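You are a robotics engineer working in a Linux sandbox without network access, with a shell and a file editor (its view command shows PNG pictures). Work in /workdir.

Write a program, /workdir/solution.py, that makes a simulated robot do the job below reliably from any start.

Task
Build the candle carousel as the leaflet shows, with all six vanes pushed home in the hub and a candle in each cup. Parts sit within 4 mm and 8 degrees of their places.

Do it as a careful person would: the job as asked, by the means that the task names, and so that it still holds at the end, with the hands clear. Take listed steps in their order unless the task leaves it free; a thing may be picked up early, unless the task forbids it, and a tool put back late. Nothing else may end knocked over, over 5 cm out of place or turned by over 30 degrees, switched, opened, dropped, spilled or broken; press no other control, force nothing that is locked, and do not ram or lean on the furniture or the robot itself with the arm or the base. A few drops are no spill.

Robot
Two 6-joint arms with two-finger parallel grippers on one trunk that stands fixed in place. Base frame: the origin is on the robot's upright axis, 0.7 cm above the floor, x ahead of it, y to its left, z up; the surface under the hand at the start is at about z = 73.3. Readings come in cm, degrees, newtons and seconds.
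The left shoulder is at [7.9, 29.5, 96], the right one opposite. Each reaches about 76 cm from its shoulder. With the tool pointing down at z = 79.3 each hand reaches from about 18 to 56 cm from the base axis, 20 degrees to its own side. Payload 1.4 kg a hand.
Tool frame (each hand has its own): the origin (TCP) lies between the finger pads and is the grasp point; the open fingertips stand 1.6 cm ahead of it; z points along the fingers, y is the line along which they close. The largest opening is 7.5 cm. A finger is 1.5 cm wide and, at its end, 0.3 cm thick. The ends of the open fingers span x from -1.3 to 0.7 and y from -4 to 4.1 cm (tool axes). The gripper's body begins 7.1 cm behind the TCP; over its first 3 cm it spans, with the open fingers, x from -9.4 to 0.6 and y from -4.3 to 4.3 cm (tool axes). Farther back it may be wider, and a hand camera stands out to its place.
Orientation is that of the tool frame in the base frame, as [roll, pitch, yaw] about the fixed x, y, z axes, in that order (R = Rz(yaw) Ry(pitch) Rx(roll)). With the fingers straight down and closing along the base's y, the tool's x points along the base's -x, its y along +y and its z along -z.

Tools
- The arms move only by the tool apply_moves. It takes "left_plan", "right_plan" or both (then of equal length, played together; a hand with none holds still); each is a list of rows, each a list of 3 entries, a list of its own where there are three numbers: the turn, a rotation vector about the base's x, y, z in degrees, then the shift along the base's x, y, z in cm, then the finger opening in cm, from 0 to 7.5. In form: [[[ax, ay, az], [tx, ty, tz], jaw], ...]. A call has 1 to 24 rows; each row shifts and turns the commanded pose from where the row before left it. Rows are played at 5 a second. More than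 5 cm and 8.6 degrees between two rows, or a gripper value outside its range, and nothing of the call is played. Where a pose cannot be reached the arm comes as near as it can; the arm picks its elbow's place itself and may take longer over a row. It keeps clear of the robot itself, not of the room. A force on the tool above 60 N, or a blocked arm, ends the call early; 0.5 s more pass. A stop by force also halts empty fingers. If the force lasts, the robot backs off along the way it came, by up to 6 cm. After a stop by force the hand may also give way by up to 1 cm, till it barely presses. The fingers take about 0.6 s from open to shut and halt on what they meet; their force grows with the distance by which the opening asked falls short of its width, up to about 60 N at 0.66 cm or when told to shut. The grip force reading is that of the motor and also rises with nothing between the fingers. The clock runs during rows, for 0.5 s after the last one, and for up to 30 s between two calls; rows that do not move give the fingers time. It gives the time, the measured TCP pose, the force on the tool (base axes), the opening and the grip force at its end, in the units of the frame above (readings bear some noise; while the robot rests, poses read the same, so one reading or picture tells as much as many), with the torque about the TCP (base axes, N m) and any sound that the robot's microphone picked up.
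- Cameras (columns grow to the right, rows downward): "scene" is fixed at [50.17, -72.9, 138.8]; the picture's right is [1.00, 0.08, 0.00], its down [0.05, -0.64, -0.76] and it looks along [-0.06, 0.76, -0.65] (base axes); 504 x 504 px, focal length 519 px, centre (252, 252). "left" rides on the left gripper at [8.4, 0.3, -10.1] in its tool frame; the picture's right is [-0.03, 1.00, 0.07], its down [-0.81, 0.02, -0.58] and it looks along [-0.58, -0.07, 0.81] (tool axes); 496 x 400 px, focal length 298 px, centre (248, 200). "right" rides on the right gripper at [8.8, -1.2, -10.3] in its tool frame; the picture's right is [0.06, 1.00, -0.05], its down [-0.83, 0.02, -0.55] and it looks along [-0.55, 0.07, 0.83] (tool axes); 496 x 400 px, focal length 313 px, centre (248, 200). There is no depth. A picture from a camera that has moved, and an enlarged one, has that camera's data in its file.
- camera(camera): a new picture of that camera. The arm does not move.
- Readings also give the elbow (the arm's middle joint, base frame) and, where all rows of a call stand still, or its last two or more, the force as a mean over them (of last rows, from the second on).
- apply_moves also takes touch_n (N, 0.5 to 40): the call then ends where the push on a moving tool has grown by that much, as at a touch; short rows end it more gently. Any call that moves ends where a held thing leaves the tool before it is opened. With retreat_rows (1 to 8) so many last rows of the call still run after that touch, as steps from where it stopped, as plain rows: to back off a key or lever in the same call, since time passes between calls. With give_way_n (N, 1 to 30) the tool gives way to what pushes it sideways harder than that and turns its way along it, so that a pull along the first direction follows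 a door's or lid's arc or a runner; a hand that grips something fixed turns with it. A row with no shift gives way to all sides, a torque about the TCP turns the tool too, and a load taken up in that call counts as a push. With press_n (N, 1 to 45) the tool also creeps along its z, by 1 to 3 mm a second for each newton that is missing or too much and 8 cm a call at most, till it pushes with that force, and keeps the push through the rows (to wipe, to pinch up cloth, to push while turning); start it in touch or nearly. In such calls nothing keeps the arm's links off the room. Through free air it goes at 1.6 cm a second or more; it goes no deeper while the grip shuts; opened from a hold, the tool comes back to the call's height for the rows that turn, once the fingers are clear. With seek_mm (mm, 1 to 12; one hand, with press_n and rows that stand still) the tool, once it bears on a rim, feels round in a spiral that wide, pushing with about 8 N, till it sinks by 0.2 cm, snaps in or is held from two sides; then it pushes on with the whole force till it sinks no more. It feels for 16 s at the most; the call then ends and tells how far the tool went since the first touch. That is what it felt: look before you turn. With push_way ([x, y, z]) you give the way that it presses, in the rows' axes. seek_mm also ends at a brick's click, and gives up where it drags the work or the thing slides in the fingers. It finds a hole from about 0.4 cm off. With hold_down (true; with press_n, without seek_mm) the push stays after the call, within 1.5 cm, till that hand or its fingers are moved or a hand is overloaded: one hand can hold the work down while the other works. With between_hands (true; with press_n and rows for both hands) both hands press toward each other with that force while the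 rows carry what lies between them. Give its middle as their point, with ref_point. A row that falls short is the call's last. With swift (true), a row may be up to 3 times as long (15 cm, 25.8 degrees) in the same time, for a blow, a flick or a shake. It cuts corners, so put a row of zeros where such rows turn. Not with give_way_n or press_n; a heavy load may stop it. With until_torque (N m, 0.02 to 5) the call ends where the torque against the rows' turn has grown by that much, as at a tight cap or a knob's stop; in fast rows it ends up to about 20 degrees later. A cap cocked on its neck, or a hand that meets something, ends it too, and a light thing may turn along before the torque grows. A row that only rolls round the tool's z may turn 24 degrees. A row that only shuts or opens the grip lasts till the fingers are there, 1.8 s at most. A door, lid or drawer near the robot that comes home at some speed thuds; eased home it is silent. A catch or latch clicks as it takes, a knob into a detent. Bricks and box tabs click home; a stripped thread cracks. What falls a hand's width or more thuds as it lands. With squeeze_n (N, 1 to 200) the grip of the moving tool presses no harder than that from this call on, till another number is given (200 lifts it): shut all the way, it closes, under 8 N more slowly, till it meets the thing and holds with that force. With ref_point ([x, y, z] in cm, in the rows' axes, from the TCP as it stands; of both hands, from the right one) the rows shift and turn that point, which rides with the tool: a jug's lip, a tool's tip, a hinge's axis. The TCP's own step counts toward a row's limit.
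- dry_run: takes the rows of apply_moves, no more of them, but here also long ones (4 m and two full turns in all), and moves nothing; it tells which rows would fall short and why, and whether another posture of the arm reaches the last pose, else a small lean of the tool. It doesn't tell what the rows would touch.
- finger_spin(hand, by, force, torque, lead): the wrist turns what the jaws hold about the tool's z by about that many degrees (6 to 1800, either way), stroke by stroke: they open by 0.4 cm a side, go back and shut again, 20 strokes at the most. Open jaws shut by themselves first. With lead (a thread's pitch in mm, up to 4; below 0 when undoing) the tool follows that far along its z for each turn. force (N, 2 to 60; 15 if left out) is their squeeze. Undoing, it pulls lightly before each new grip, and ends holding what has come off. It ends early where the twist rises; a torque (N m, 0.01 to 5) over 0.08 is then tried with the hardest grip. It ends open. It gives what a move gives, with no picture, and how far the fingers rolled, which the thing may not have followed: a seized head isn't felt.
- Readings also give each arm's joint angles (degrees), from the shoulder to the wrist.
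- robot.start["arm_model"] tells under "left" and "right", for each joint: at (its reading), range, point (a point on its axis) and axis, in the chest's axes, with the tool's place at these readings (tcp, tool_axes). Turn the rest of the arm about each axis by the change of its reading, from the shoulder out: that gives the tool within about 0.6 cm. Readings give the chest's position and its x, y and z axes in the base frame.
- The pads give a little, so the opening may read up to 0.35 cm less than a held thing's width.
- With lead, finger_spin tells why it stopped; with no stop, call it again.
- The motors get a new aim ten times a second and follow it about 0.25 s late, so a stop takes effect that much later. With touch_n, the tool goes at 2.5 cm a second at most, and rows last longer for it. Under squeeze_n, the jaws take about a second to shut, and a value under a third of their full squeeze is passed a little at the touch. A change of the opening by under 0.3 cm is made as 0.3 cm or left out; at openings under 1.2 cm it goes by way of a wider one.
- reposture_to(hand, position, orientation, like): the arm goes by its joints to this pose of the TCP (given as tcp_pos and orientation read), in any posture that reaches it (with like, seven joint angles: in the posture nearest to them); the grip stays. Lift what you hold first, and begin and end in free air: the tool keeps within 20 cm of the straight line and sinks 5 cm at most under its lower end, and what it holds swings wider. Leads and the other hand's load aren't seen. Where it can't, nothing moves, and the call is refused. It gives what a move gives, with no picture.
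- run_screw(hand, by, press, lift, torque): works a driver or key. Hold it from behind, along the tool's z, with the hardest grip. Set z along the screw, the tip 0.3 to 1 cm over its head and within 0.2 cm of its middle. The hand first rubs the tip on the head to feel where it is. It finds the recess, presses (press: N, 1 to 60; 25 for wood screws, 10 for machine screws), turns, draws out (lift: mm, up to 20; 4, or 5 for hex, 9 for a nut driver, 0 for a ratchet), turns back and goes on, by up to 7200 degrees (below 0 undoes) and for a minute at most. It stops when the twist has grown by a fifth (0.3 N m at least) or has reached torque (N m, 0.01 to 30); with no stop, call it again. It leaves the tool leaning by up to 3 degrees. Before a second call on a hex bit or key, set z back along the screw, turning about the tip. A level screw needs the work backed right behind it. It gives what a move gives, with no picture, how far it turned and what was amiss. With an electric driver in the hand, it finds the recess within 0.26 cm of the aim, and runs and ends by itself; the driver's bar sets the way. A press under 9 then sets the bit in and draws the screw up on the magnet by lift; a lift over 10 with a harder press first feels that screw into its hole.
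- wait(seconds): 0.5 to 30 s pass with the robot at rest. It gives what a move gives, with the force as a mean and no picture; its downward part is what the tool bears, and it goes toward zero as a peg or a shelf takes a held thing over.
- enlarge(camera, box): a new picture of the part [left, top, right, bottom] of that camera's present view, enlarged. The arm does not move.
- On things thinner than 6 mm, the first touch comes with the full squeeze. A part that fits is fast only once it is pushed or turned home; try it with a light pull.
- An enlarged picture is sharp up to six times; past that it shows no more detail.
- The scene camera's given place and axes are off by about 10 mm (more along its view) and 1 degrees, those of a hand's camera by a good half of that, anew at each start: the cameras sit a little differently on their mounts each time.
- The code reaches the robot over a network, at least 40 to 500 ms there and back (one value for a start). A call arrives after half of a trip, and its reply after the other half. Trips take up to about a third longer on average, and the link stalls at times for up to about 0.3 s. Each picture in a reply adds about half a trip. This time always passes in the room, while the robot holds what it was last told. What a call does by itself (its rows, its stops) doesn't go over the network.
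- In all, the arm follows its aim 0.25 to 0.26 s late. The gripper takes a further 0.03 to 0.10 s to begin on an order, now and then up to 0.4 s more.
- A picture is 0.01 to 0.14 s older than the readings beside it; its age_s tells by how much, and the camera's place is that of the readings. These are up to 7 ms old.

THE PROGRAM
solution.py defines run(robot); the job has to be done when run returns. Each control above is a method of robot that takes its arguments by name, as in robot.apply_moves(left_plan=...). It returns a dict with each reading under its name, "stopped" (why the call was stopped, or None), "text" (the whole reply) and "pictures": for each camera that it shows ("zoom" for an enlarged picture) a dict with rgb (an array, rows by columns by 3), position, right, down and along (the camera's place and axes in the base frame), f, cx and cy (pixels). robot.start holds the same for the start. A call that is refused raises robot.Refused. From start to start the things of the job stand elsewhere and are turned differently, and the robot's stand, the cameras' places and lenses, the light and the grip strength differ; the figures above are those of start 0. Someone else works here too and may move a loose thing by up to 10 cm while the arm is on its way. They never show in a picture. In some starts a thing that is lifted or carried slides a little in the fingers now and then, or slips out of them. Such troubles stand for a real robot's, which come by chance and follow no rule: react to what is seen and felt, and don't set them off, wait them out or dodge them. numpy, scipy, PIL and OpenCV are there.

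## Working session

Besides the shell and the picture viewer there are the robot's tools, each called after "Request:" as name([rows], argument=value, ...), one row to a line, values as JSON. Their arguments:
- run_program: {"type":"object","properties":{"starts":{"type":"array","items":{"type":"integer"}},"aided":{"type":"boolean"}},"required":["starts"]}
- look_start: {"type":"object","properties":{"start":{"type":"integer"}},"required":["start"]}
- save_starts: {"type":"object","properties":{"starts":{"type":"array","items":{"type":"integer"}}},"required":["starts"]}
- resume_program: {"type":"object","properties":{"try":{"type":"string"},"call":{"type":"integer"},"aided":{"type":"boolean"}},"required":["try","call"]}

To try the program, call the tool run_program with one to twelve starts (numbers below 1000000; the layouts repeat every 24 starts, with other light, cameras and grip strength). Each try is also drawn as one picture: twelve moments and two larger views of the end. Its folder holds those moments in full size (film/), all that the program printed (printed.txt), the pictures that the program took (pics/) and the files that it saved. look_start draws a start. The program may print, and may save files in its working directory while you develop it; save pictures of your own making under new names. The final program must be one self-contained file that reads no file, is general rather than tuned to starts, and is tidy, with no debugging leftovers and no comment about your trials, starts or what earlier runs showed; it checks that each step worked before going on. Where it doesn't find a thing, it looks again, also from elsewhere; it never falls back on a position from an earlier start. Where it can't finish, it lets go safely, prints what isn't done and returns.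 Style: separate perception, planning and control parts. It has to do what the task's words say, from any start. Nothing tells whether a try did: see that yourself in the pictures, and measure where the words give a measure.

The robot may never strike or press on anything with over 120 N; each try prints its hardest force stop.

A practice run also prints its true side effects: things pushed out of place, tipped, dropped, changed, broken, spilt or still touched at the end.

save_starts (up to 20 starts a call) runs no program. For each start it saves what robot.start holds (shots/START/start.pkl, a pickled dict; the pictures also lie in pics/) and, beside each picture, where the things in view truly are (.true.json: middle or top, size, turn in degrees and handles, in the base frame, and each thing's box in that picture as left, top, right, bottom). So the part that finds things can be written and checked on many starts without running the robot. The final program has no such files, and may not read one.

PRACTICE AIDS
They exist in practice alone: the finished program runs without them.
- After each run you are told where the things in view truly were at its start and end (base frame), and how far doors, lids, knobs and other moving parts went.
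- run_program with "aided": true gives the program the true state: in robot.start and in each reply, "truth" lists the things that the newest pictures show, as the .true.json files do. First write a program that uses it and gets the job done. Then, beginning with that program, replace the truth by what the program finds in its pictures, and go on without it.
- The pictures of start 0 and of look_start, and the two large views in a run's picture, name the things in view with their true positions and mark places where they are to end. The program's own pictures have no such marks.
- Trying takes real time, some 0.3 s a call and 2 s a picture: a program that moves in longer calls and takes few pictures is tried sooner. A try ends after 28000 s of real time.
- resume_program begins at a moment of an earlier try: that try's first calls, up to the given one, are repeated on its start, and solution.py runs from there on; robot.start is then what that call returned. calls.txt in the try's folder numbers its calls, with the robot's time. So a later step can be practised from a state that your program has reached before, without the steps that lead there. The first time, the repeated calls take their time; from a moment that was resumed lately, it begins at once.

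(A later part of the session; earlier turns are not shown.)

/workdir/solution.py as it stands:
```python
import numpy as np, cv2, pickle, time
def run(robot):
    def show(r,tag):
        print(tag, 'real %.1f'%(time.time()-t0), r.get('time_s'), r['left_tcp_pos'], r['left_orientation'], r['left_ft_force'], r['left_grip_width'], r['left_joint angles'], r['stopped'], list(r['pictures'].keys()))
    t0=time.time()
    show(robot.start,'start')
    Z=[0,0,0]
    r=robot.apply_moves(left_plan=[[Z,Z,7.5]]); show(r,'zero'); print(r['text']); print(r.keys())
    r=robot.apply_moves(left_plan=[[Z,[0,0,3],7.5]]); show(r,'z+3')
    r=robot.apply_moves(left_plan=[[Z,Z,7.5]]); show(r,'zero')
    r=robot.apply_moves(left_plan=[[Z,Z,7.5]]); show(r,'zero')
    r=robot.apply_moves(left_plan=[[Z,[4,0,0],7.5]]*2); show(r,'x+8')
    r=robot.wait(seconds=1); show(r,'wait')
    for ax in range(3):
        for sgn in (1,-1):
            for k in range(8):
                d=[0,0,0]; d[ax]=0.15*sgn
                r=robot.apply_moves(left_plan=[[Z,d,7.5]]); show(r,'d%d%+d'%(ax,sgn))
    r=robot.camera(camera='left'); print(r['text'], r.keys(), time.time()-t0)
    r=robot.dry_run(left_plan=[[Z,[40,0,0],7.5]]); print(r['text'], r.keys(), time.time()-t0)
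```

```bash
cd /workdir; cat runs/005_start0/printed.txt | head -70; ls runs/005_start0/pics
```

```text
start real 0.0 0.0 [32.69, 22.31, 98.2] [179.5, 0.1, 179.7] [0.0, -0.2, 0.2] 7.49 [14.2, 10.5, 0.0, 92.5, 76.9, 90.5, 13.9] None ['scene', 'right', 'left']
zero real 0.5 0.8 [32.7, 22.33, 98.2] [179.5, 0.1, 179.7] [0.7, 0.7, -0.2] 7.49 [14.1, 10.5, 0.0, 92.5, 76.9, 90.5, 13.8] None []
time_s: 0.8
left_tcp_pos: [32.7, 22.33, 98.2]
left_orientation: [179.5, 0.1, 179.7]
left_ft_force: [0.7, 0.7, -0.2]
left_mean force: [-0.07, 0.61, 0.14]
left_ft_torque: [0.03, -0.06, 0.01]
left_grip_width: 7.49
left_grasp_force: 0.0
left_joint angles: [14.1, 10.5, 0.0, 92.5, 76.9, 90.5, 13.8]
left_elbow: [12.59, 28.3, 121.99]
right_tcp_pos: [29.04, -41.51, 95.56]
right_orientation: [-179.8, -1.0, 179.4]
right_ft_force: [0.2, 0.5, 0.5]
right_mean force: [0.15, 0.19, 0.41]
right_ft_torque: [0.01, 0.0, 0.02]
right_grip_width: 7.49
right_grasp_force: 0.1
right_joint angles: [-22.5, 6.6, 0.0, 103.2, 71.0, 90.5, -21.9]
right_elbow: [10.7, -31.91, 122.19]
left joints allow a turn about the tool's z of: [140.0, -110.0]
chest position: [0.0, 0.02, 96.01]
chest axes: [[1.0, 0.0, 0.0], [0.0, 1.0, 0.0], [0.0, 0.0, 1.0]]
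dict_keys(['stopped', 'text', 'time_s', 'left_tcp_pos', 'left_orientation', 'left_ft_force', 'left_mean force', 'left_ft_torque', 'left_grip_width', 'left_grasp_force', 'left_joint angles', 'left_elbow', 'right_tcp_pos', 'right_orientation', 'right_ft_force', 'right_mean force', 'right_ft_torque', 'right_grip_width', 'right_grasp_force', 'right_joint angles', 'right_elbow', "left joints allow a turn about the tool's z of", 'chest position', 'chest axes', 'truth', 'pictures'])
z+3 real 0.9 1.7 [32.89, 22.24, 101.02] [179.7, 1.0, 179.6] [-4.3, 1.6, -1.9] 7.49 [14.3, 10.6, 0.0, 86.0, 82.5, 90.5, 13.9] None []
zero real 1.4 2.5 [32.64, 22.29, 101.05] [179.6, 0.4, 179.6] [-3.6, 2.4, -2.5] 7.49 [14.3, 10.6, 0.0, 86.0, 83.2, 90.5, 13.9] None []
zero real 1.8 3.3 [32.64, 22.29, 101.05] [179.6, 0.4, 179.6] [-3.9, 2.4, -3.1] 7.49 [14.3, 10.6, 0.0, 86.0, 83.2, 90.5, 13.9] None []
x+8 real 2.4 4.3 [38.94, 21.6, 101.0] [-180.0, 2.2, 179.9] [-6.6, 0.8, -4.7] 7.49 [12.9, 23.8, 0.0, 68.5, 85.5, 90.5, 12.8] None []
wait real 3.2 5.8 [39.05, 21.6, 101.09] [-180.0, 2.5, 179.8] [-7.2, 1.2, -4.1] 7.49 [12.9, 23.8, 0.0, 68.2, 85.5, 90.5, 12.7] None []
d0+1 real 3.8 6.6 [39.16, 21.69, 101.19] [-179.9, 2.8, 179.8] [-7.3, 0.7, -4.5] 7.49 [12.8, 23.8, 0.0, 68.0, 85.5, 90.5, 12.5] None []
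d0+1 real 4.2 7.4 [39.32, 21.77, 101.21] [-179.9, 3.0, 179.8] [-8.0, 1.0, -4.9] 7.49 [12.6, 24.0, 0.0, 67.6, 85.5, 90.5, 12.4] None []
d0+1 real 4.7 8.2 [39.48, 21.83, 101.1] [-179.9, 2.9, 179.8] [-7.6, 0.6, -3.7] 7.49 [12.4, 24.4, 0.0, 67.3, 85.5, 90.5, 12.2] None []
d0+1 real 5.1 9.0 [39.61, 21.89, 101.15] [-179.9, 3.1, 179.8] [-7.5, 1.4, -5.0] 7.49 [12.3, 24.5, 0.0, 67.0, 85.4, 90.5, 12.1] None []
d0+1 real 5.6 9.8 [39.76, 21.96, 101.08] [-179.9, 3.0, 179.8] [-8.7, 0.3, -5.2] 7.49 [12.2, 24.8, 0.0, 66.8, 85.4, 90.5, 11.9] None []
d0+1 real 6.0 10.6 [40.0, 21.98, 101.01] [-179.9, 3.2, 179.8] [-7.6, 0.0, -3.4] 7.49 [12.0, 25.2, 0.0, 66.3, 85.4, 90.5, 11.8] None []
d0+1 real 6.5 11.4 [40.11, 21.96, 101.01] [-179.9, 3.3, 179.7] [-7.4, 0.7, -4.9] 7.49 [12.0, 25.5, 0.0, 65.9, 85.4, 90.5, 11.8] None []
d0+1 real 7.1 12.2 [40.15, 21.98, 101.02] [-179.9, 3.3, 179.7] [-7.9, 0.9, -4.7] 7.49 [12.0, 25.5, 0.0, 65.9, 85.4, 90.5, 11.7] None []
d0-1 real 7.5 13.0 [40.16, 21.99, 101.03] [-179.9, 3.3, 179.7] [-6.3, -0.1, -3.5] 7.49 [12.0, 25.5, 0.0, 65.8, 85.4, 90.5, 11.7] None []
d0-1 real 8.0 13.8 [40.16, 21.98, 101.05] [-179.9, 3.4, 179.7] [-0.3, -0.9, -0.3] 7.49 [12.0, 25.5, 0.0, 65.8, 85.4, 90.5, 11.7] None []
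d0-1 real 8.5 14.6 [40.16, 21.97, 101.06] [-179.9, 3.4, 179.7] [2.2, -1.1, 1.5] 7.49 [12.0, 25.5, 0.0, 65.7, 85.4, 90.5, 11.7] None []
d0-1 real 9.0 15.4 [39.77, 22.07, 100.6] [179.9, 2.2, 179.7] [3.8, -1.8, 2.1] 7.49 [12.0, 25.5, 0.0, 66.9, 85.5, 90.5, 11.7] None []
d0-1 real 9.5 16.2 [39.57, 22.12, 100.38] [179.8, 1.5, 179.7] [4.7, -2.0, 1.7] 7.49 [12.0, 25.5, 0.0, 67.5, 85.5, 90.5, 11.7] None []
d0-1 real 10.0 17.0 [39.24, 22.16, 100.12] [179.6, 0.8, 179.7] [7.6, -1.9, 2.9] 7.49 [12.0, 25.4, 0.0, 68.3, 85.6, 90.5, 11.7] None []
d0-1 real 10.6 17.8 [38.96, 22.24, 100.12] [179.6, 0.5, 179.7] [6.3, -2.0, 2.5] 7.49 [12.0, 25.0, 0.0, 69.1, 85.5, 90.5, 11.7] None []
d0-1 real 11.0 18.6 [38.89, 22.22, 100.21] [179.6, 0.6, 179.7] [7.1, -1.7, 2.5] 7.49 [12.0, 24.7, 0.0, 69.3, 85.6, 90.5, 11.7] None []
d1+1 real 11.4 19.4 [38.77, 22.28, 100.22] [179.6, 0.5, 179.7] [7.9, -2.4, 3.5] 7.49 [12.0, 24.5, 0.0, 69.6, 85.6, 90.5, 11.7] None []
d1+1 real 11.9 20.2 [38.78, 22.57, 100.24] [179.5, 0.5, 179.9] [5.9, -3.1, 1.5] 7.49 [11.6, 24.4, 0.0, 69.7, 85.6, 90.5, 11.5] None []
d1+1 real 12.3 21.0 [38.74, 22.61, 100.27] [179.5, 0.5, 179.8] [6.5, -3.4, 2.6] 7.49 [11.5, 24.3, 0.0, 69.8, 85.6, 90.5, 11.3] None []
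d1+1 real 12.7 21.8 [38.71, 22.81, 100.19] [179.5, 0.3, 179.8] [6.3, -2.9, 2.3] 7.49 [11.2, 24.3, 0.0, 70.0, 85.6, 90.5, 11.1] None []
d1+1 real 13.2 22.6 [38.55, 22.93, 100.12] [179.5, 0.0, 179.8] [6.7, -1.8, 2.6] 7.49 [11.1, 24.1, 0.0, 70.5, 85.5, 90.5, 10.9] None []
d1+1 real 13.8 23.4 [38.6, 23.15, 100.1] [179.4, 0.0, 179.9] [5.5, -1.6, 2.3] 7.49 [10.7, 24.1, 0.0, 70.5, 85.6, 90.6, 10.7] None []
d1+1 real 14.3 24.2 [38.56, 23.26, 100.18] [179.5, 0.1, 179.9] [7.7, -2.8, 3.3] 7.49 [10.6, 23.9, 0.0, 70.5, 85.6, 90.6, 10.5] None []
d1+1 real 14.7 25.0 [38.59, 23.39, 100.22] [179.5, 0.1, 179.9] [7.3, -2.1, 2.8] 7.49 [10.4, 23.9, 0.0, 70.5, 85.6, 90.6, 10.3] None []
d1-1 real 15.2 25.8 [38.58, 23.38, 100.22] [179.5, 0.1, 179.9] [5.2, -0.5, 1.6] 7.49 [10.4, 23.9, 0.0, 70.6, 85.6, 90.6, 10.3] None []
d1-1 real 15.7 26.6 [38.55, 23.32, 100.18] [179.5, 0.1, 179.8] [4.2, -2.1, 1.2] 7.49 [10.5, 23.9, 0.0, 70.6, 85.6, 90.5, 10.3] None []
d1-1 real 16.1 27.4 [38.54, 23.26, 100.18] [179.5, 0.1, 179.7] [1.8, -0.3, -0.4] 7.49 [10.6, 23.9, 0.0, 70.6, 85.6, 90.5, 10.3] None []
d1-1 real 16.6 28.1 [38.54, 23.17, 100.21] [179.5, 0.1, 179.6] [4.4, -0.2, 0.1] 7.49 [10.8, 23.9, 0.0, 70.6, 85.6, 90.5, 10.4] None []
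d1-1 real 17.2 28.9 [38.53, 23.16, 100.21] [179.5, 0.1, 179.6] [4.0, -0.3, -0.4] 7.49 [10.8, 23.9, 0.0, 70.6, 85.6, 90.5, 10.4] None []
d1-1 real 17.6 29.7 [38.5, 23.01, 100.17] [179.5, 0.1, 179.6] [2.3, 0.3, -0.1] 7.49 [11.0, 23.9, 0.0, 70.6, 85.6, 90.5, 10.6] None []
d1-1 real 18.1 30.5 [38.48, 22.86, 100.16] [179.5, 0.0, 179.6] [0.4, 1.3, -1.1] 7.49 [11.3, 23.9, 0.0, 70.6, 85.6, 90.5, 10.8] None []
d1-1 real 18.5 31.3 [38.41, 22.61, 100.17] [179.5, 0.0, 179.5] [0.5, 0.8, -2.3] 7.49 [11.6, 23.9, 0.0, 70.6, 85.6, 90.5, 11.1] None []
d2+1 real 18.9 32.1 [38.39, 22.59, 100.17] [179.5, 0.0, 179.6] [-1.1, 0.9, -2.9] 7.49 [11.7, 23.9, 0.0, 70.6, 85.6, 90.5, 11.2] None []
d2+1 real 19.4 32.9 [38.57, 22.56, 100.37] [179.6, 0.5, 179.6] [-1.3, 0.8, -3.6] 7.49 [11.7, 23.9, 0.0, 70.0, 85.6, 90.5, 11.2] None []
d2+1 real 19.8 33.7 [38.76, 22.52, 100.58] [179.7, 1.1, 179.6] [-2.6, 1.0, -3.3] 7.49 [11.6, 23.9, 0.0, 69.5, 85.6, 90.5, 11.2] None []
d2+1 real 20.4 34.5 [38.86, 22.52, 100.72] [179.7, 1.4, 179.6] [-2.6, 1.6, -4.2] 7.49 [11.6, 23.9, 0.0, 69.2, 85.6, 90.5, 11.2] None []
d2+1 real 20.8 35.3 [38.86, 22.52, 100.73] [179.7, 1.4, 179.6] [-2.1, 0.3, -3.6] 7.49 [11.6, 23.9, 0.0, 69.1, 85.7, 90.5, 11.2] None []
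d2+1 real 21.3 36.1 [38.99, 22.49, 100.87] [179.8, 1.8, 179.5] [-3.4, 1.6, -3.6] 7.49 [11.6, 23.8, 0.0, 68.7, 85.7, 90.5, 11.2] None []
d2+1 real 21.7 36.9 [38.99, 22.48, 100.88] [179.8, 1.9, 179.5] [-0.9, -0.3, -3.3] 7.49 [11.6, 23.9, 0.0, 68.7, 85.7, 90.5, 11.2] None []
d2+1 real 22.1 37.7 [39.01, 22.47, 100.9] [179.8, 1.9, 179.5] [-3.1, 1.4, -4.3] 7.49 [11.7, 23.8, 0.0, 68.7, 85.7, 90.5, 11.2] None []
000_left.json
000_left.png
000_right.json
000_right.png
000_scene.json
000_scene.png
062_left.json
062_left.png
```

```bash
cd /workdir && cat > tools/cams.py <<'E'
import pickle,numpy as np
from scipy.spatial.transform import Rotation as Ro
np.set_printoptions(precision=2,suppress=True,linewidth=200)
for s in range(0,24,2):
    d=pickle.load(open(f'shots/{s}/start.pkl','rb'))
    o=[]
    for h in('left','right'):
        R=Ro.from_euler('xyz',d[h+'_orientation'],degrees=True).as_matrix(); p=np.array(d[h+'_tcp_pos'])
        c=d['pictures'][h]
        m=d['arm_model'][h]; P=np.array(m['point']); A=np.array(m['axis']); T=np.array(m['tool_axes']).T
        W=P[5]+A[5]*((P[6]-P[5])@A[5])
        o+= [R.T@(c['position']-p), R.T@c['along']]
    print(s,*o,np.array([np.linalg.norm((P[1]-P[0])[:2]),np.linalg.norm(P[3]-P[1]),np.linalg.norm(P[4]-P[3]),np.linalg.norm(W-P[4])]),T.T@(W-m['tcp']),T.T@A[6],P[0],d['chest position'])
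E
python3 tools/cams.py
```

```text
0 [  8.44   0.32 -10.21] [-0.58 -0.07  0.81] [  8.8   -1.15 -10.34] [-0.55  0.07  0.83] [ 2.   26.4  25.23  7.4 ] [ -4.39   0.   -16.64] [-0.  0.  1.] [  6.   -30.    -4.09] [0.0, 0.02, 96.01]
2 [  8.54   0.26 -10.11] [-0.64  0.    0.77] [ 7.75 -0.7  -9.95] [-0.66  0.13  0.74] [ 2.   26.4  25.22  7.4 ] [ -4.41  -0.   -16.63] [-0.  0.  1.] [  6.   -30.    -4.09] [-0.0, -0.0, 96.01]
4 [  7.7    0.98 -10.16] [-0.68 -0.03  0.73] [  8.57  -0.23 -10.37] [-0.65 -0.    0.76] [ 2.   26.4  25.22  7.4 ] [ -4.39   0.   -16.64] [ 0. -0.  1.] [  6.   -30.    -4.09] [-0.01, -0.01, 96.0]
6 [  7.94   0.78 -10.31] [-0.64 -0.01  0.77] [  7.82  -0.9  -10.08] [-0.61  0.06  0.79] [ 2.   26.39 25.23  7.41] [ -4.4    0.01 -16.63] [0. 0. 1.] [  6.   -30.    -4.09] [-0.0, -0.0, 96.01]
8 [ 7.72  0.27 -9.98] [-0.59 -0.11  0.8 ] [  8.61  -1.15 -10.29] [-0.58  0.08  0.81] [ 2.   26.4  25.22  7.41] [ -4.4   -0.   -16.63] [0. 0. 1.] [  6.   -30.    -4.09] [-0.0, -0.0, 95.99]
10 [  8.14   0.93 -10.29] [-0.57 -0.03  0.82] [  7.92  -0.98 -10.17] [-0.65  0.04  0.76] [ 2.   26.4  25.22  7.4 ] [ -4.4   -0.   -16.64] [-0.  0.  1.] [  6.   -30.    -4.09] [-0.01, 0.01, 95.99]
12 [ 7.88  1.29 -9.95] [-0.67 -0.07  0.74] [  8.94  -0.2  -10.37] [-0.55  0.02  0.83] [ 1.99 26.4  25.22  7.4 ] [ -4.4   -0.   -16.63] [0. 0. 1.] [  6.   -30.    -4.09] [0.01, 0.01, 95.99]
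14 [  8.15   1.37 -10.51] [-0.57 -0.02  0.82] [  8.55  -0.6  -10.15] [-0.55  0.07  0.83] [ 2.   26.4  25.22  7.4 ] [ -4.4   -0.01 -16.63] [-0.  0.  1.] [  6.   -30.    -4.09] [0.0, 0.01, 95.99]
16 [  8.54   0.39 -10.05] [-0.54 -0.12  0.83] [  8.58  -0.78 -10.27] [-0.62  0.01  0.79] [ 1.99 26.4  25.22  7.4 ] [ -4.4    0.   -16.63] [0. 0. 1.] [  6.   -30.    -4.09] [0.0, -0.02, 96.02]
18 [ 8.35  0.56 -9.97] [-0.59 -0.06  0.8 ] [  8.14  -0.86 -10.1 ] [-0.57  0.07  0.82] [ 2.   26.4  25.22  7.4 ] [ -4.4    0.01 -16.63] [0. 0. 1.] [  6.   -30.    -4.09] [0.0, 0.01, 96.0]
20 [  8.29   0.35 -10.15] [-0.61 -0.02  0.8 ] [ 7.64 -0.09 -9.9 ] [-0.57  0.09  0.82] [ 2.   26.4  25.22  7.4 ] [ -4.4    0.   -16.63] [0. 0. 1.] [  6.   -30.    -4.09] [-0.01, 0.01, 96.0]
22 [  8.34   0.8  -10.48] [-0.64 -0.08  0.76] [  8.25  -1.22 -10.43] [-0.66  0.04  0.75] [ 1.99 26.4  25.22  7.4 ] [ -4.41  -0.   -16.63] [-0. -0.  1.] [  6.   -30.    -4.09] [0.0, 0.0, 95.99]
```

```bash
mkdir -p /workdir/src && cd /workdir && cat > src/a_geom.py <<'E'
import itertools
from dataclasses import dataclass, field, replace

import cv2
import numpy as np
from scipy.optimize import least_squares
from scipy.spatial import ConvexHull
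from scipy.spatial.transform import Rotation

# ----------------------------------------------------------------------------------------
# Geometry. Lengths are in cm and angles in degrees; a pose is a 4 x 4 matrix.
# ----------------------------------------------------------------------------------------

X, Y, Z = np.eye(3)


def unit(v):
    v = np.asarray(v, float)
    return v / np.maximum(np.linalg.norm(v, axis=-1, keepdims=True), 1e-12)


def length(v):
    return np.linalg.norm(v, axis=-1)


def wrap(angle, period=360.0):
    return (angle + period / 2) % period - period / 2


def rot(vector):
    """Rotation matrix of a rotation vector."""
    x, y, z = np.radians(vector)
    angle = max(np.sqrt(x * x + y * y + z * z), 1e-9)
    k = np.array([[0, -z, y], [z, 0, -x], [-y, x, 0]]) / angle
    return np.eye(3) + np.sin(angle) * k + (1 - np.cos(angle)) * k @ k


def rotvec(matrix):
    return Rotation.from_matrix(matrix[..., :3, :3]).as_rotvec(degrees=True)


def pose(rotation=None, position=(0, 0, 0)):
    out = np.eye(4)
    if rotation is not None:
        out[:3, :3] = rotation
    out[:3, 3] = position
    return out


def shift(x=0.0, y=0.0, z=0.0):
    return pose(None, (x, y, z))


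def turn(vector, about=(0, 0, 0)):
    """Pose that turns by a rotation vector about a point."""
    r = rot(vector)
    return pose(r, np.asarray(about) - r @ about)


def inverse(p):
    return np.linalg.inv(p)


def apply(p, points):
    return np.asarray(points) @ p[:3, :3].T + p[:3, 3]


def heading(v):
    return np.degrees(np.arctan2(v[..., 1], v[..., 0]))


def level(angle):
    """Level unit vector with the given heading."""
    a = np.radians(angle)
    return np.stack([np.cos(a), np.sin(a), np.zeros_like(a)], -1)


def angle_between(a, b):
    return np.degrees(np.arccos(np.clip(np.sum(unit(a) * unit(b), -1), -1, 1)))


def nudge(p, step):
    """Shift a pose by step[:3] and turn it about its own origin by step[3:], in outer axes."""
    return pose(rot(step[3:]) @ p[:3, :3], p[:3, 3] + step[:3])


def gap(a, b):
    """The nudge that takes pose a to pose b."""
    return np.r_[b[:3, 3] - a[:3, 3], rotvec(b[:3, :3] @ a[:3, :3].T)]


def between(a, b, share):
    return nudge(a, gap(a, b) * share)


class Kinematics:
    """Closed-form kinematics of one arm. Joints: pan, shoulder, elbow, pitch, roll, spin."""

    def __init__(self, model, chest):
        points, axes = np.array(model["point"]), np.array(model["axis"])
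        at, limits = np.array(model["at"]), np.array(model["range"])
        wrist = points[5] + axes[5] * ((points[6] - points[5]) @ axes[5])
        forearm = points[4] - points[3]
        outward = np.cross(axes[1], Z)
        self.shoulder = np.r_[points[0, :2], points[1, 2]] + chest
        self.offset = (points[1] - points[0]) @ outward
        self.upper = length(points[3] - points[1])
        self.fore = length(forearm)
        self.link = length(wrist - points[4])
        self.bend = at[1] + at[3] - np.degrees(np.arctan2(forearm @ outward, forearm[2]))
        self.wrist_in_tool = np.array(model["tool_axes"]) @ (wrist - model["tcp"])
        self.limits = np.array([[-110, 110], limits[1], [self.bend, limits[3, 1]], limits[4],
                                limits[5] - 90, limits[6]])

    def chain(self, q):
        """Shoulder, elbow, pitch joint and wrist positions, and the tool's pose."""
        q = np.radians(np.asarray(q, float))[..., None]
        out = np.cos(q[..., 0, :]) * X + np.sin(q[..., 0, :]) * Y
        side = np.cross(Z, out)

        def along(angle):
            return np.sin(angle) * out + np.cos(angle) * Z

        shoulder = self.shoulder + self.offset * out
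        elbow = shoulder + self.upper * along(q[..., 1, :])
        pitch = elbow + self.fore * along(q[..., 1, :] + q[..., 2, :] - np.radians(self.bend))
        link = along(q[..., 1:4, :].sum(-2))
        wrist = pitch + self.link * link
        z = np.cos(q[..., 4, :]) * link + np.sin(q[..., 4, :]) * side
        neutral = np.cross(side, link)
        x = np.cos(q[..., 5, :]) * neutral + np.sin(q[..., 5, :]) * np.cross(z, neutral)
        tool = np.zeros(z.shape[:-1] + (4, 4))
        tool[..., :3, :3] = np.stack([x, np.cross(z, x), z], -1)
        tool[..., :3, 3] = wrist - tool[..., :3, :3] @ self.wrist_in_tool
        tool[..., 3, 3] = 1
        return shoulder, elbow, pitch, wrist, tool

    def forward(self, q):
        return self.chain(q)[-1]

    def solve(self, tool):
        """Joint angles for tool poses; out of reach, the elbow comes out beyond its limit."""
        x, z = tool[..., :3, 0], tool[..., :3, 2]
        wrist = tool[..., :3, 3] + tool[..., :3, :3] @ self.wrist_in_tool - self.shoulder
        pan = heading(wrist)
        out, side = level(pan), level(pan + 90)
        link_angle = np.arctan2(-np.sum(z * out, -1), -z[..., 2]) + np.pi
        link = np.sin(link_angle)[..., None] * out + np.cos(link_angle)[..., None] * Z
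        neutral = np.cross(side, link)
        spin = np.arctan2(np.sum(x * np.cross(z, neutral), -1), np.sum(x * neutral, -1))
        reach = np.sum(wrist * out, -1) - self.offset - self.link * np.sin(link_angle)
        rise = wrist[..., 2] - self.link * np.cos(link_angle)
        cosine = (reach**2 + rise**2 - self.upper**2 - self.fore**2) / (2 * self.upper * self.fore)
        elbow = np.arccos(np.clip(cosine, -1, 1)) - np.sqrt(2 * np.maximum(cosine - 1, 0))
        shoulder = np.arctan2(reach, rise) - np.arctan2(
            self.fore * np.sin(elbow), self.upper + self.fore * np.cos(elbow))
        elbow = elbow + np.radians(self.bend)
        roll = np.arcsin(np.clip(np.sum(z * side, -1), -1, 1))
        return np.degrees(np.stack(
            [np.radians(pan), shoulder, elbow, link_angle - shoulder - elbow, roll, spin], -1))

    def room(self, q):
        """Each joint's distance from its nearer limit."""
        return np.minimum(q - self.limits[:, 0], self.limits[:, 1] - q)


E
cat > /tmp/t.py <<'E'
exec(open('/workdir/src/a_geom.py').read())
import pickle
np.set_printoptions(precision=2,suppress=True,linewidth=200)
for s in (0,1,2):
  d=pickle.load(open(f'/workdir/shots/{s}/start.pkl','rb'))
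  for h in('left','right'):
    K=Kinematics(d['arm_model'][h],np.array(d['chest position']))
    T=pose(Rotation.from_euler('xyz',d[h+'_orientation'],degrees=True).as_matrix(),d[h+'_tcp_pos'])
    q=K.solve(T); print(q,d['arm_model'][h]['at'],gap(T,K.forward(q)),K.bend)
E
python3 /tmp/t.py
cat > /tmp/exp.py <<'E'
import pickle, time, os
def run(robot):
    print(os.getcwd(), os.listdir('/workdir') if os.path.exists('/workdir') else None, os.cpu_count())
    d=robot.start; h='left'
    K=Kinematics(d['arm_model'][h],np.array(d['chest position']))
    rd=lambda r: pose(Rotation.from_euler('xyz',r[h+'_orientation'],degrees=True).as_matrix(),r[h+'_tcp_pos'])
    C=rd(d); log=[]
    def go(T,still=0):
        nonlocal C
        g=gap(C,T); n=max(1,int(np.ceil(max(length(g[:3])/3,length(g[3:])/6))))
        rows=[[(g[3:]/n).tolist(),(g[:3]/n).tolist(),7.5]]*n+[[[0,0,0],[0,0,0],7.5]]*still
        r=robot.apply_moves(left_plan=rows); C=T
        log.append((K.solve(C),K.solve(rd(r)),r[h+'_joint angles'],r[h+'_ft_force'],r[h+'_ft_torque'],r['text']))
        return r
    q0=np.array([-15,18,85,52,0,0.])
    print(K.forward(q0))
    go(K.forward(q0))
    rng=np.random.default_rng(0)
    for k in range(40):
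        go(K.forward(q0+rng.uniform(-1,1,6)*np.array([1,1,1,4,4,4])),2)
    q=q0.copy()
    for sg in (1,-1,-1,1):
        for k in range(10):
            q=q+sg*np.array([.12,.12,.12,.4,.4,.4]); go(K.forward(q),0)
    pickle.dump(log,open('log.pkl','wb'))
E
cat src/a_geom.py /tmp/exp.py > solution.py
```

```text
[-14.23  10.51  92.63  76.88   0.51 -13.93] [14.18, 10.53, 0.0, 92.54, 76.95, 90.48, 13.85] [ 0.  0. -0. -0. -0.  0.] 13.751563466743775
[-22.56   6.64 103.3   70.91  -0.56 -21.96] [-22.51, 6.63, 0.0, 103.24, 70.98, 90.53, -21.9] [ 0. -0.  0. -0. -0.  0.] 13.771622776341658
[ 39.02   5.67 101.89  72.69   0.33  38.32] [-38.96, 5.77, 0.0, 101.77, 72.75, 90.33, -38.3] [ 0.  0. -0.  0. -0.  0.] 13.744286740968917
[-27.78   5.6   95.86  78.97  -0.68 -27.18] [-27.88, 5.67, 0.0, 95.77, 79.01, 90.68, -27.23] [-0.  0.  0.  0.  0. -0.] 13.75716305935299
[ 23.2    6.43 102.91  71.34   0.71  22.5 ] [-23.22, 6.46, 0.0, 102.86, 71.38, 90.76, -22.5] [ 0. -0.  0.  0. -0. -0.] 13.767650079274148
[ 11.67   7.59 101.06  71.47   0.43  11.57] [11.73, 7.62, 0.0, 100.96, 71.54, 89.61, 11.58] [-0.  0.  0. -0.  0.  0.] 13.758732087259546
```

Request:
run_program(starts=[0,1,2,3])

```text
start 0: the program ran to its end; ended at 85 s after 81 calls; force stops 0; side effects: none; picture: runs/006_start0/film.png
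truly, at the start (base frame, cm): carousel turntable middle [55.2, 24.5, 83.1], turned -83.0 degrees; carousel post middle [53.4, 41.2, 82.2], turned 11.0 degrees; carousel post middle [53.9, 35.7, 82.2], turned -108.0 degrees; carousel bridge middle [28.6, 27.5, 73.8], turned 99.0 degrees; vane hub middle [36.7, 26.3, 76.4], turned 78.0 degrees; carousel vane middle [32.6, -5.6, 74.0], turned 84.0 degrees; carousel vane middle [40.0, -14.8, 74.7], turned 5.0 degrees; carousel vane middle [57.4, -10.1, 75.9], turned -85.0 degrees; carousel vane middle [40.0, -34.6, 74.4], turned 87.0 degrees; carousel vane middle [50.3, -24.3, 75.9], turned -85.0 degrees; carousel vane middle [61.4, -29.1, 74.7], turned 148.0 degrees; carousel candle middle [48.1, 38.1, 76.7], turned 125.0 degrees; carousel candle middle [42.7, 38.6, 76.7], turned -53.0 degrees; carousel candle middle [29.1, 46.3, 75.8], turned 71.0 degrees; carousel candle middle [44.8, 35.7, 76.7], turned -78.0 degrees; carousel project board middle [47.4, 6.7, 74.5], turned -85.0 degrees
truly, at the end (base frame, cm): carousel turntable middle [55.2, 24.5, 83.1], turned -83.0 degrees; carousel post middle [53.4, 41.2, 82.2], turned 11.0 degrees; carousel post middle [53.9, 35.7, 82.2], turned -108.0 degrees; carousel bridge middle [28.6, 27.5, 73.8], turned 99.0 degrees; vane hub middle [36.7, 26.3, 76.4], turned 78.0 degrees; carousel vane middle [32.6, -5.6, 74.0], turned 84.0 degrees; carousel vane middle [40.0, -14.8, 74.7], turned 5.0 degrees; carousel vane middle [57.4, -10.1, 75.9], turned -85.0 degrees; carousel vane middle [40.0, -34.6, 74.4], turned 87.0 degrees; carousel vane middle [50.3, -24.3, 75.9], turned -85.0 degrees; carousel vane middle [61.4, -29.1, 74.7], turned 148.0 degrees; carousel candle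 middle [48.1, 38.1, 76.7], turned 125.0 degrees; carousel candle middle [42.7, 38.6, 76.7], turned -53.0 degrees; carousel candle middle [29.1, 46.3, 75.8], turned 71.0 degrees; carousel candle middle [44.8, 35.7, 76.7], turned -78.0 degrees; carousel base middle [50.2, 7.0, 75.7], turned -85.0 degrees
/workdir/runs/006_start0 ['src', 'NOTES.md', 'shots', 'solution.py', 'v', 'tools', 'pics', 'start0', 'runs'] 2
[[-8.75426098e-01  2.58819045e-01  4.08217894e-01  4.61395439e+01]
 [ 2.34569716e-01  9.65925826e-01 -1.09381655e-01  1.92616961e+01]
 [-4.22618262e-01  1.38777878e-17 -9.06307787e-01  9.78157087e+01]
 [ 0.00000000e+00  0.00000000e+00  0.00000000e+00  1.00000000e+00]]

start 1: the program ran to its end; ended at 97 s after 81 calls; force stops 0; side effects: none; picture: runs/006_start1/film.png
truly, at the start (base frame, cm): carousel turntable middle [60.9, 23.2, 84.4], turned 29.0 degrees; carousel post middle [63.0, 40.2, 83.5], turned 161.0 degrees; carousel post middle [62.7, 34.4, 83.5], turned 178.0 degrees; carousel bridge middle [41.1, 15.7, 75.6], turned 82.0 degrees; vane hub middle [49.0, 27.5, 77.4], turned -74.0 degrees; carousel vane middle [40.1, -14.2, 75.7], turned 113.0 degrees; carousel vane middle [50.7, -12.9, 76.9], turned -93.0 degrees; carousel vane middle [59.4, -13.3, 76.9], turned 87.0 degrees; carousel vane middle [40.1, -33.3, 75.9], turned -101.0 degrees; carousel vane middle [50.9, -25.9, 76.8], turned 81.0 degrees; carousel vane middle [59.3, -36.3, 75.5], turned -45.0 degrees; carousel candle middle [53.7, 38.9, 77.7], turned -66.0 degrees; carousel candle middle [42.0, 26.4, 77.7], turned 1.0 degrees; carousel candle middle [46.5, 33.0, 77.7], turned 36.0 degrees; carousel candle middle [66.5, 32.7, 77.7], turned -178.0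 degrees
truly, at the end (base frame, cm): carousel post middle [63.0, 40.2, 83.5], turned 161.0 degrees; carousel post middle [62.7, 34.4, 83.5], turned 178.0 degrees; carousel bridge middle [41.1, 15.7, 75.6], turned 82.0 degrees; vane hub middle [49.0, 27.5, 77.4], turned -74.0 degrees; carousel vane middle [40.1, -14.2, 75.7], turned 113.0 degrees; carousel vane middle [50.7, -12.9, 76.9], turned -93.0 degrees; carousel vane middle [59.4, -13.3, 76.9], turned 87.0 degrees; carousel vane middle [40.1, -33.3, 75.9], turned -101.0 degrees; carousel vane middle [50.9, -25.9, 76.8], turned 81.0 degrees; carousel vane middle [59.3, -36.3, 75.5], turned -45.0 degrees; carousel candle middle [53.7, 38.9, 77.7], turned -66.0 degrees; carousel candle middle [42.0, 26.4, 77.7], turned 1.0 degrees; carousel candle middle [46.5, 33.0, 77.7], turned 36.0 degrees; carousel candle middle [66.5, 32.7, 77.7], turned -178.0 degrees; carousel base middle [54.5, 5.4, 76.7], turned -93.0 degrees; carousel project board middle [51.6, 5.5, 75.5], turned -93.0 degrees
/workdir/runs/006_start1 ['src', 'NOTES.md', 'shots', 'solution.py', 'v', 'tools', 'pics', 'start0', 'runs'] 2
[[-8.75426098e-01  2.58819045e-01  4.08217894e-01  4.61402710e+01]
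 [ 2.34569716e-01  9.65925826e-01 -1.09381655e-01  1.92304500e+01]
 [-4.22618262e-01  1.38777878e-17 -9.06307787e-01  9.78151313e+01]
 [ 0.00000000e+00  0.00000000e+00  0.00000000e+00  1.00000000e+00]]

start 2: the program ran to its end; ended at 111 s after 81 calls; force stops 0; side effects: none; picture: runs/006_start2/film.png
truly, at the start (base frame, cm): carousel turntable middle [51.8, 9.0, 83.9], turned 110.0 degrees; carousel post middle [57.2, 29.4, 82.9], turned -25.0 degrees; carousel post middle [56.8, 23.5, 82.9], turned -11.0 degrees; carousel bridge middle [31.2, -19.1, 74.8], turned 84.0 degrees; vane hub middle [41.9, 13.5, 76.7], turned -58.0 degrees; carousel vane middle [28.8, 6.2, 74.1], turned 80.0 degrees; carousel vane middle [43.7, -25.2, 76.1], turned -94.0 degrees; carousel vane middle [52.6, -25.8, 76.1], turned -94.0 degrees; carousel vane middle [33.0, -43.1, 74.8], turned -59.0 degrees; carousel vane middle [43.7, -43.4, 74.8], turned -113.0 degrees; carousel vane middle [51.7, -40.3, 76.1], turned -94.0 degrees; carousel candle middle [54.4, 19.5, 77.0], turned 55.0 degrees; carousel candle middle [40.7, 32.1, 77.0], turned -82.0 degrees; carousel candle middle [54.1, 32.9, 77.0], turned 163.0 degrees; carousel candle middle [42.6, 20.3, 77.0], turned 84.0 degrees; carousel project board middle [44.9, -6.3, 74.6], turned -94.0 degrees
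truly, at the end (base frame, cm): carousel turntable middle [51.8, 9.0, 83.9], turned 110.0 degrees; carousel post middle [57.2, 29.4, 82.9], turned -25.0 degrees; carousel post middle [56.8, 23.5, 82.9], turned -11.0 degrees; carousel bridge middle [31.2, -19.1, 74.8], turned 84.0 degrees; vane hub middle [41.9, 13.5, 76.7], turned -58.0 degrees; carousel vane middle [28.8, 6.2, 74.1], turned 80.0 degrees; carousel vane middle [43.7, -25.2, 76.1], turned -94.0 degrees; carousel vane middle [52.6, -25.8, 76.1], turned -94.0 degrees; carousel vane middle [33.0, -43.1, 74.8], turned -59.0 degrees; carousel vane middle [43.7, -43.4, 74.8], turned -113.0 degrees; carousel vane middle [51.7, -40.3, 76.1], turned -94.0 degrees; carousel candle middle [54.4, 19.5, 77.0], turned 55.0 degrees; carousel candle middle [40.7, 32.1, 77.0], turned -82.0 degrees; carousel candle middle [54.1, 32.9, 77.0], turned 163.0 degrees; carousel candle middle [42.6, 20.3, 77.0], turned 84.0 degrees; carousel project board middle [44.9, -6.3, 74.6], turned -94.0 degrees
/workdir/runs/006_start2 ['src', 'NOTES.md', 'shots', 'solution.py', 'v', 'tools', 'pics', 'start0', 'runs'] 2
[[-8.75426098e-01  2.58819045e-01  4.08217894e-01  4.61293272e+01]
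 [ 2.34569716e-01  9.65925826e-01 -1.09381655e-01  1.92489946e+01]
 [-4.22618262e-01  1.38777878e-17 -9.06307787e-01  9.78219773e+01]
 [ 0.00000000e+00  0.00000000e+00  0.00000000e+00  1.00000000e+00]]

start 3: the program ran to its end; ended at 111 s after 81 calls; force stops 0; side effects: none; picture: runs/006_start3/film.png
truly, at the start (base frame, cm): carousel turntable middle [60.7, 11.9, 83.8], turned -176.0 degrees; carousel post middle [65.2, 28.5, 82.8], turned 91.0 degrees; carousel post middle [64.7, 22.9, 82.8], turned 97.0 degrees; carousel bridge middle [42.4, 2.6, 75.2], turned 85.0 degrees; vane hub middle [49.6, 15.1, 76.9], turned 6.0 degrees; carousel vane middle [36.3, -12.7, 74.5], turned 88.0 degrees; carousel vane middle [51.2, -22.7, 76.4], turned -95.0 degrees; carousel vane middle [62.3, -22.4, 75.9], turned 17.0 degrees; carousel vane middle [37.2, -41.1, 75.2], turned -52.0 degrees; carousel vane middle [50.0, -36.3, 76.4], turned -95.0 degrees; carousel vane middle [58.4, -37.1, 76.4], turned -95.0 degrees; carousel candle middle [49.8, 21.9, 77.2], turned 120.0 degrees; carousel candle middle [44.0, 27.1, 77.2], turned -139.0 degrees; carousel candle middle [68.6, 17.2, 77.2], turned -167.0 degrees; carousel candle middle [42.9, 32.3, 77.2], turned 0.0 degrees; carousel project board middle [52.8, -4.9, 75.0], turned -95.0 degrees
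truly, at the end (base frame, cm): carousel turntable middle [60.7, 11.9, 83.8], turned -176.0 degrees; carousel post middle [65.2, 28.5, 82.8], turned 91.0 degrees; carousel post middle [64.7, 22.9, 82.8], turned 97.0 degrees; carousel bridge middle [42.4, 2.6, 75.2], turned 85.0 degrees; vane hub middle [49.6, 15.1, 76.9], turned 6.0 degrees; carousel vane middle [36.3, -12.7, 74.5], turned 88.0 degrees; carousel vane middle [51.2, -22.7, 76.4], turned -95.0 degrees; carousel vane middle [62.3, -22.4, 75.9], turned 17.0 degrees; carousel vane middle [37.2, -41.1, 75.2], turned -52.0 degrees; carousel vane middle [50.0, -36.3, 76.4], turned -95.0 degrees; carousel vane middle [58.4, -37.1, 76.4], turned -95.0 degrees; carousel candle middle [49.8, 21.9, 77.2], turned 120.0 degrees; carousel candle middle [44.0, 27.1, 77.2], turned -139.0 degrees; carousel candle middle [68.6, 17.2, 77.2], turned -167.0 degrees; carousel candle middle [42.9, 32.3, 77.2], turned 0.0 degrees; carousel project board middle [52.8, -4.9, 75.0], turned -95.0 degrees
/workdir/runs/006_start3 ['src', 'NOTES.md', 'shots', 'solution.py', 'v', 'tools', 'pics', 'start0', 'runs'] 2
[[-8.75426098e-01  2.58819045e-01  4.08217894e-01  4.61368941e+01]
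 [ 2.34569716e-01  9.65925826e-01 -1.09381655e-01  1.92698617e+01]
 [-4.22618262e-01  1.38777878e-17 -9.06307787e-01  9.78133814e+01]
 [ 0.00000000e+00  0.00000000e+00  0.00000000e+00  1.00000000e+00]]
```

```bash
cd /workdir; ls runs runs/006*
```

```text
runs:
002_start1
004_start1
005_start0
006_start0
006_start1
006_start2
006_start3

runs/006_start0:
calls.txt
film
film.png
log.pkl
pics
printed.txt
solution.py

runs/006_start1:
calls.txt
film
film.png
log.pkl
pics
printed.txt
solution.py

runs/006_start2:
calls.txt
film
film.png
log.pkl
pics
printed.txt
solution.py

runs/006_start3:
calls.txt
film
film.png
log.pkl
pics
printed.txt
solution.py
```

```bash
cd /workdir
cat > /tmp/t.py <<'E'
import pickle,numpy as np
np.set_printoptions(precision=2,suppress=True,linewidth=200)
for s in range(4):
    L=pickle.load(open(f'/workdir/runs/006_start{s}/log.pkl','rb'))
    qc=np.array([l[0] for l in L]); q=np.array([l[1] for l in L])
    print('start',s)
    for j in range(6):
        pre=(qc[1:41,j]-q[:40,j]); post=(qc[1:41,j]-q[1:41,j]); mv=pre-post
        p=mv>0.15; m=mv<-0.15; st=~(p|m)
        print(j,'lag+ %.2f±%.2f (%d) lag- %.2f±%.2f (%d)'%(post[p].mean(),post[p].std(),p.sum(),post[m].mean(),post[m].std(),m.sum()),'stuck',post[st].min().round(2),post[st].max().round(2))
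    if s==0:
        for k in range(41,72): print(qc[k]-q[k], q[k]-q[k-1])
E
python3 /tmp/t.py
```

```text
start 0
0 lag+ 0.25±0.15 (14) lag- -0.29±0.14 (14) stuck -0.23 0.45
1 lag+ 1.06±0.00 (1) lag- nan±nan (0) stuck -0.72 1.39
2 lag+ -0.18±0.39 (8) lag- -0.88±0.50 (12) stuck -1.68 0.54
3 lag+ 0.81±0.32 (15) lag- -0.54±0.25 (17) stuck -0.43 0.43
4 lag+ 0.74±0.15 (13) lag- -0.68±0.13 (18) stuck -0.61 0.73
5 lag+ 0.51±0.21 (21) lag- -0.64±0.17 (14) stuck -0.49 -0.15
[ 0.28  0.15 -0.3  -0.89 -0.15 -1.11] [ 0.35  0.05 -0.11 -0.29  0.09 -1.9 ]
[ 0.37  0.27 -0.25 -0.33  0.16 -0.27] [ 0.03  0.    0.06 -0.16  0.09 -0.44]
[ 0.34  0.31 -0.02 -0.05  0.62 -0.01] [ 0.15  0.08 -0.1   0.12 -0.06  0.14]
[0.29 0.45 0.07 0.36 0.91 0.42] [ 0.17 -0.02  0.03 -0.01  0.11 -0.03]
[0.37 0.67 0.01 0.56 0.78 0.41] [ 0.04 -0.1   0.18  0.2   0.53  0.41]
[0.33 0.74 0.17 0.39 0.83 0.38] [ 0.16  0.05 -0.04  0.56  0.34  0.43]
[0.28 0.92 0.13 0.63 1.   0.34] [ 0.17 -0.06  0.17  0.16  0.23  0.44]
[0.34 1.02 0.29 0.94 0.86 0.59] [ 0.06  0.02 -0.04  0.09  0.54  0.15]
[0.23 1.11 0.44 0.8  0.93 0.48] [ 0.23  0.04 -0.02  0.54  0.33  0.5 ]
[0.26 0.62 0.6  0.42 0.79 0.48] [ 0.1   0.61 -0.04  0.78  0.54  0.4 ]
[ 0.14  0.35  0.57 -0.32  0.26  0.07] [-0.    0.15 -0.09  0.34  0.12  0.01]
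[ 0.15  0.37  0.23 -0.54 -0.17 -0.21] [-0.13 -0.14  0.22 -0.18  0.04 -0.12]
[-0.04  0.23  0.27 -0.5  -0.35 -0.57] [ 0.07  0.01 -0.16 -0.44 -0.22 -0.04]
[ 0.03  0.07  0.17 -0.82 -0.82 -0.5 ] [-0.2   0.04 -0.02 -0.09  0.07 -0.47]
[-0.1  -0.05  0.08 -0.98 -0.64 -0.81] [ 0.01  0.   -0.02 -0.24 -0.58 -0.09]
[-0.14 -0.13 -0.05 -0.95 -0.82 -0.66] [-0.08 -0.04  0.01 -0.43 -0.21 -0.55]
[-0.31 -0.22 -0.22 -0.86 -0.53 -0.72] [ 0.05 -0.02  0.05 -0.49 -0.69 -0.33]
[-0.36 -0.35 -0.28 -0.83 -0.68 -0.96] [-0.07  0.01 -0.06 -0.43 -0.25 -0.16]
[-0.45 -0.43 -0.43 -0.77 -0.57 -0.86] [-0.04 -0.04  0.03 -0.46 -0.51 -0.5 ]
[-0.39 -0.59 -0.51 -1.09 -0.59 -0.73] [-0.18  0.04 -0.04 -0.08 -0.38 -0.53]
[-0.44 -0.79 -0.42 -1.23 -0.72 -0.6 ] [-0.07  0.08 -0.21 -0.26 -0.28 -0.53]
[-0.25 -0.81 -0.64 -0.83 -0.96 -0.45] [-0.3  -0.1   0.11 -0.8  -0.16 -0.55]
[-0.37 -0.97 -0.7  -0.85 -0.46 -0.85] [-0.    0.04 -0.07 -0.38 -0.9  -0.  ]
[-0.37 -1.03 -0.89 -0.93 -0.64 -0.87] [-0.12 -0.06  0.07 -0.32 -0.22 -0.38]
[-0.36 -1.15 -0.84 -1.07 -0.61 -0.7 ] [-0.13  0.   -0.17 -0.26 -0.43 -0.57]
[-0.38 -1.38 -0.49 -0.8  -0.7  -0.57] [-0.1   0.11 -0.47 -0.68 -0.31 -0.53]
[-0.29 -1.35 -0.78 -0.55 -0.56 -0.7 ] [-0.21 -0.16  0.17 -0.64 -0.54 -0.27]
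[-0.38 -1.4  -0.86 -0.83 -0.91 -0.63] [-0.03 -0.07 -0.04 -0.12 -0.05 -0.47]
[-0.27 -1.38 -0.9  -0.61 -0.89 -0.76] [-0.22 -0.14 -0.08 -0.62 -0.41 -0.27]
[-0.38 -1.41 -0.97 -0.85 -0.69 -0.45] [-0.01 -0.08 -0.04 -0.17 -0.61 -0.71]
[-0.23 -1.21 -0.81 -0.17 -0.38  0.06] [-0.03 -0.08 -0.04 -0.28  0.09 -0.1 ]
start 1
0 lag+ 0.36±0.16 (13) lag- -0.23±0.15 (15) stuck -0.14 0.54
1 lag+ 0.58±0.02 (2) lag- -0.51±0.00 (1) stuck -1.17 0.84
2 lag+ 0.61±0.54 (6) lag- -0.47±0.52 (8) stuck -1.13 1.23
3 lag+ 0.73±0.23 (14) lag- -0.87±0.33 (18) stuck -0.87 0.83
4 lag+ 0.51±0.19 (14) lag- -0.59±0.14 (17) stuck -0.75 0.51
5 lag+ 0.65±0.12 (21) lag- -0.63±0.17 (15) stuck -0.68 -0.27
start 2
0 lag+ 0.29±0.16 (14) lag- -0.32±0.12 (15) stuck -0.11 0.55
1 lag+ 0.87±0.10 (3) lag- -0.21±0.00 (1) stuck -0.76 0.93
2 lag+ 0.21±0.45 (7) lag- -0.81±0.41 (7) stuck -1.18 0.78
3 lag+ 0.45±0.16 (16) lag- -0.77±0.22 (18) stuck -0.89 0.01
4 lag+ 0.58±0.24 (14) lag- -0.84±0.13 (16) stuck -0.82 0.71
5 lag+ 0.70±0.11 (20) lag- -0.63±0.09 (15) stuck -0.59 0.47
start 3
0 lag+ 0.31±0.23 (14) lag- -0.18±0.16 (16) stuck -0.07 0.38
1 lag+ 0.82±0.15 (3) lag- nan±nan (0) stuck -1.02 1.26
2 lag+ 0.78±0.33 (10) lag- -0.25±0.30 (10) stuck -0.76 1.17
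3 lag+ 0.50±0.34 (15) lag- -0.99±0.25 (16) stuck -1.3 0.65
4 lag+ 0.36±0.18 (15) lag- -0.67±0.22 (19) stuck -0.66 0.38
5 lag+ 0.72±0.20 (20) lag- -0.60±0.20 (14) stuck -0.52 0.5/tmp/t.py:10: RuntimeWarning: Mean of empty slice.
  print(j,'lag+ %.2f±%.2f (%d) lag- %.2f±%.2f (%d)'%(post[p].mean(),post[p].std(),p.sum(),post[m].mean(),post[m].std(),m.sum()),'stuck',post[st].min().round(2),post[st].max().round(2))
numpy/_core/_methods.py:144: RuntimeWarning: invalid value encountered in scalar divide
  ret = ret.dtype.type(ret / rcount)
numpy/_core/_methods.py:222: RuntimeWarning: Degrees of freedom <= 0 for slice
  ret = _var(a, axis=axis, dtype=dtype, out=out, ddof=ddof,
numpy/_core/_methods.py:180: RuntimeWarning: invalid value encountered in divide
  arrmean = um.true_divide(arrmean, div, out=arrmean,
numpy/_core/_methods.py:214: RuntimeWarning: invalid value encountered in scalar divide
  ret = ret.dtype.type(ret / rcount)
```

```bash
cd /workdir && cat > /tmp/t.py <<'E'
exec(open('/workdir/src/a_geom.py').read())
import pickle
np.set_printoptions(precision=2,suppress=True,linewidth=200)
for s in range(4):
    d=pickle.load(open(f'/workdir/shots/{s}/start.pkl','rb'))
    K=Kinematics(d['arm_model']['left'],np.array(d['chest position']))
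    L=pickle.load(open(f'/workdir/runs/006_start{s}/log.pkl','rb'))
    qc=np.array([l[0] for l in L]); q=np.array([l[1] for l in L]); qr=np.array([l[2] for l in L])[:,[0,1,3,4,5,6]]*[-1,1,1,1,1,-1]-[0,0,0,0,90,0]
    tau=[]
    for l in L:
        T=K.forward(l[1]); J=np.array([gap(T,K.forward(l[1]+e*.01))/.01 for e in np.eye(6)]).T
        J[:3]*=57.3/100
        tau.append(J.T@np.r_[l[3],l[4]])
    tau=np.array(tau); e=np.radians(qc-qr)
    fit=[np.polyfit(e[:,j],tau[:,j],1) for j in range(6)]
    print(s,'kp',np.array(fit)[:,0],'res',np.array([(tau[:,j]-np.polyval(fit[j],e[:,j])).std() for j in range(6)]))
    print('   q-qr',(q-qr).mean(0),(q-qr).std(0), np.array([gap(K.forward(a),K.forward(b)) for a,b in zip(q,qr)]).std(0))
    if s==0: print(np.diff(qr[41:70],axis=0).T)
E
python3 /tmp/t.py
```

```text
0 kp [-45.03 -11.19 -65.36 -19.94  -9.73  -6.02] res [0.24 0.62 0.95 0.76 0.12 0.04]
   q-qr [-0.02 -0.01  0.03 -0.03  0.01 -0.02] [0.04 0.05 0.07 0.07 0.05 0.05] [0.02 0.02 0.03 0.04 0.06 0.05]
[[ 0.   0.1  0.2  0.   0.2  0.2  0.   0.3  0.1  0.  -0.1  0.  -0.2  0.  -0.1  0.1 -0.1  0.  -0.2 -0.1 -0.3  0.  -0.1 -0.1 -0.1 -0.2 -0.1 -0.2]
 [ 0.   0.   0.   0.   0.   0.   0.   0.   0.6  0.1  0.  -0.1  0.   0.   0.   0.   0.   0.   0.   0.   0.   0.   0.   0.   0.  -0.1 -0.1 -0.1]
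 [ 0.1  0.   0.   0.   0.   0.   0.   0.1  0.   0.   0.  -0.1  0.1 -0.1  0.   0.   0.   0.   0.  -0.1  0.   0.   0.  -0.2 -0.3  0.   0.   0. ]
 [-0.1  0.   0.   0.3  0.5  0.3  0.1  0.5  0.6  0.4  0.  -0.6 -0.1 -0.2 -0.4 -0.5 -0.4 -0.5 -0.1 -0.4 -0.7 -0.4 -0.3 -0.3 -0.6 -0.6 -0.2 -0.6]
 [ 0.1  0.   0.1  0.5  0.4  0.2  0.6  0.3  0.5  0.1  0.  -0.1  0.  -0.5 -0.3 -0.7 -0.2 -0.5 -0.4 -0.3 -0.2 -0.8 -0.2 -0.5 -0.3 -0.6  0.  -0.4]
 [-0.4  0.1  0.   0.4  0.5  0.4  0.1  0.5  0.4  0.   0.  -0.2 -0.4 -0.1 -0.6 -0.2 -0.3 -0.4 -0.5 -0.6 -0.5 -0.1 -0.3 -0.6 -0.5 -0.3 -0.4 -0.3]]
1 kp [-42.31 -16.38 -73.92 -18.18 -10.37  -6.65] res [0.23 0.61 0.72 0.71 0.13 0.04]
   q-qr [ 0.02 -0.03  0.06 -0.04 -0.01  0.03] [0.03 0.05 0.06 0.06 0.05 0.04] [0.02 0.02 0.03 0.04 0.06 0.06]
2 kp [-51.75 -22.31 -76.65 -13.12 -10.63  -7.18] res [0.22 0.58 0.59 0.6  0.13 0.04]
   q-qr [-0.01  0.01  0.03 -0.04  0.01 -0.01] [0.03 0.04 0.07 0.06 0.04 0.04] [0.02 0.02 0.03 0.04 0.05 0.05]
3 kp [-36.88 -17.58 -84.38 -15.35 -11.37  -6.58] res [0.24 0.63 0.83 0.7  0.11 0.04]
   q-qr [-0.03 -0.01  0.03 -0.03  0.01 -0.03] [0.03 0.04 0.07 0.06 0.05 0.05] [0.02 0.02 0.03 0.04 0.05 0.05]
```

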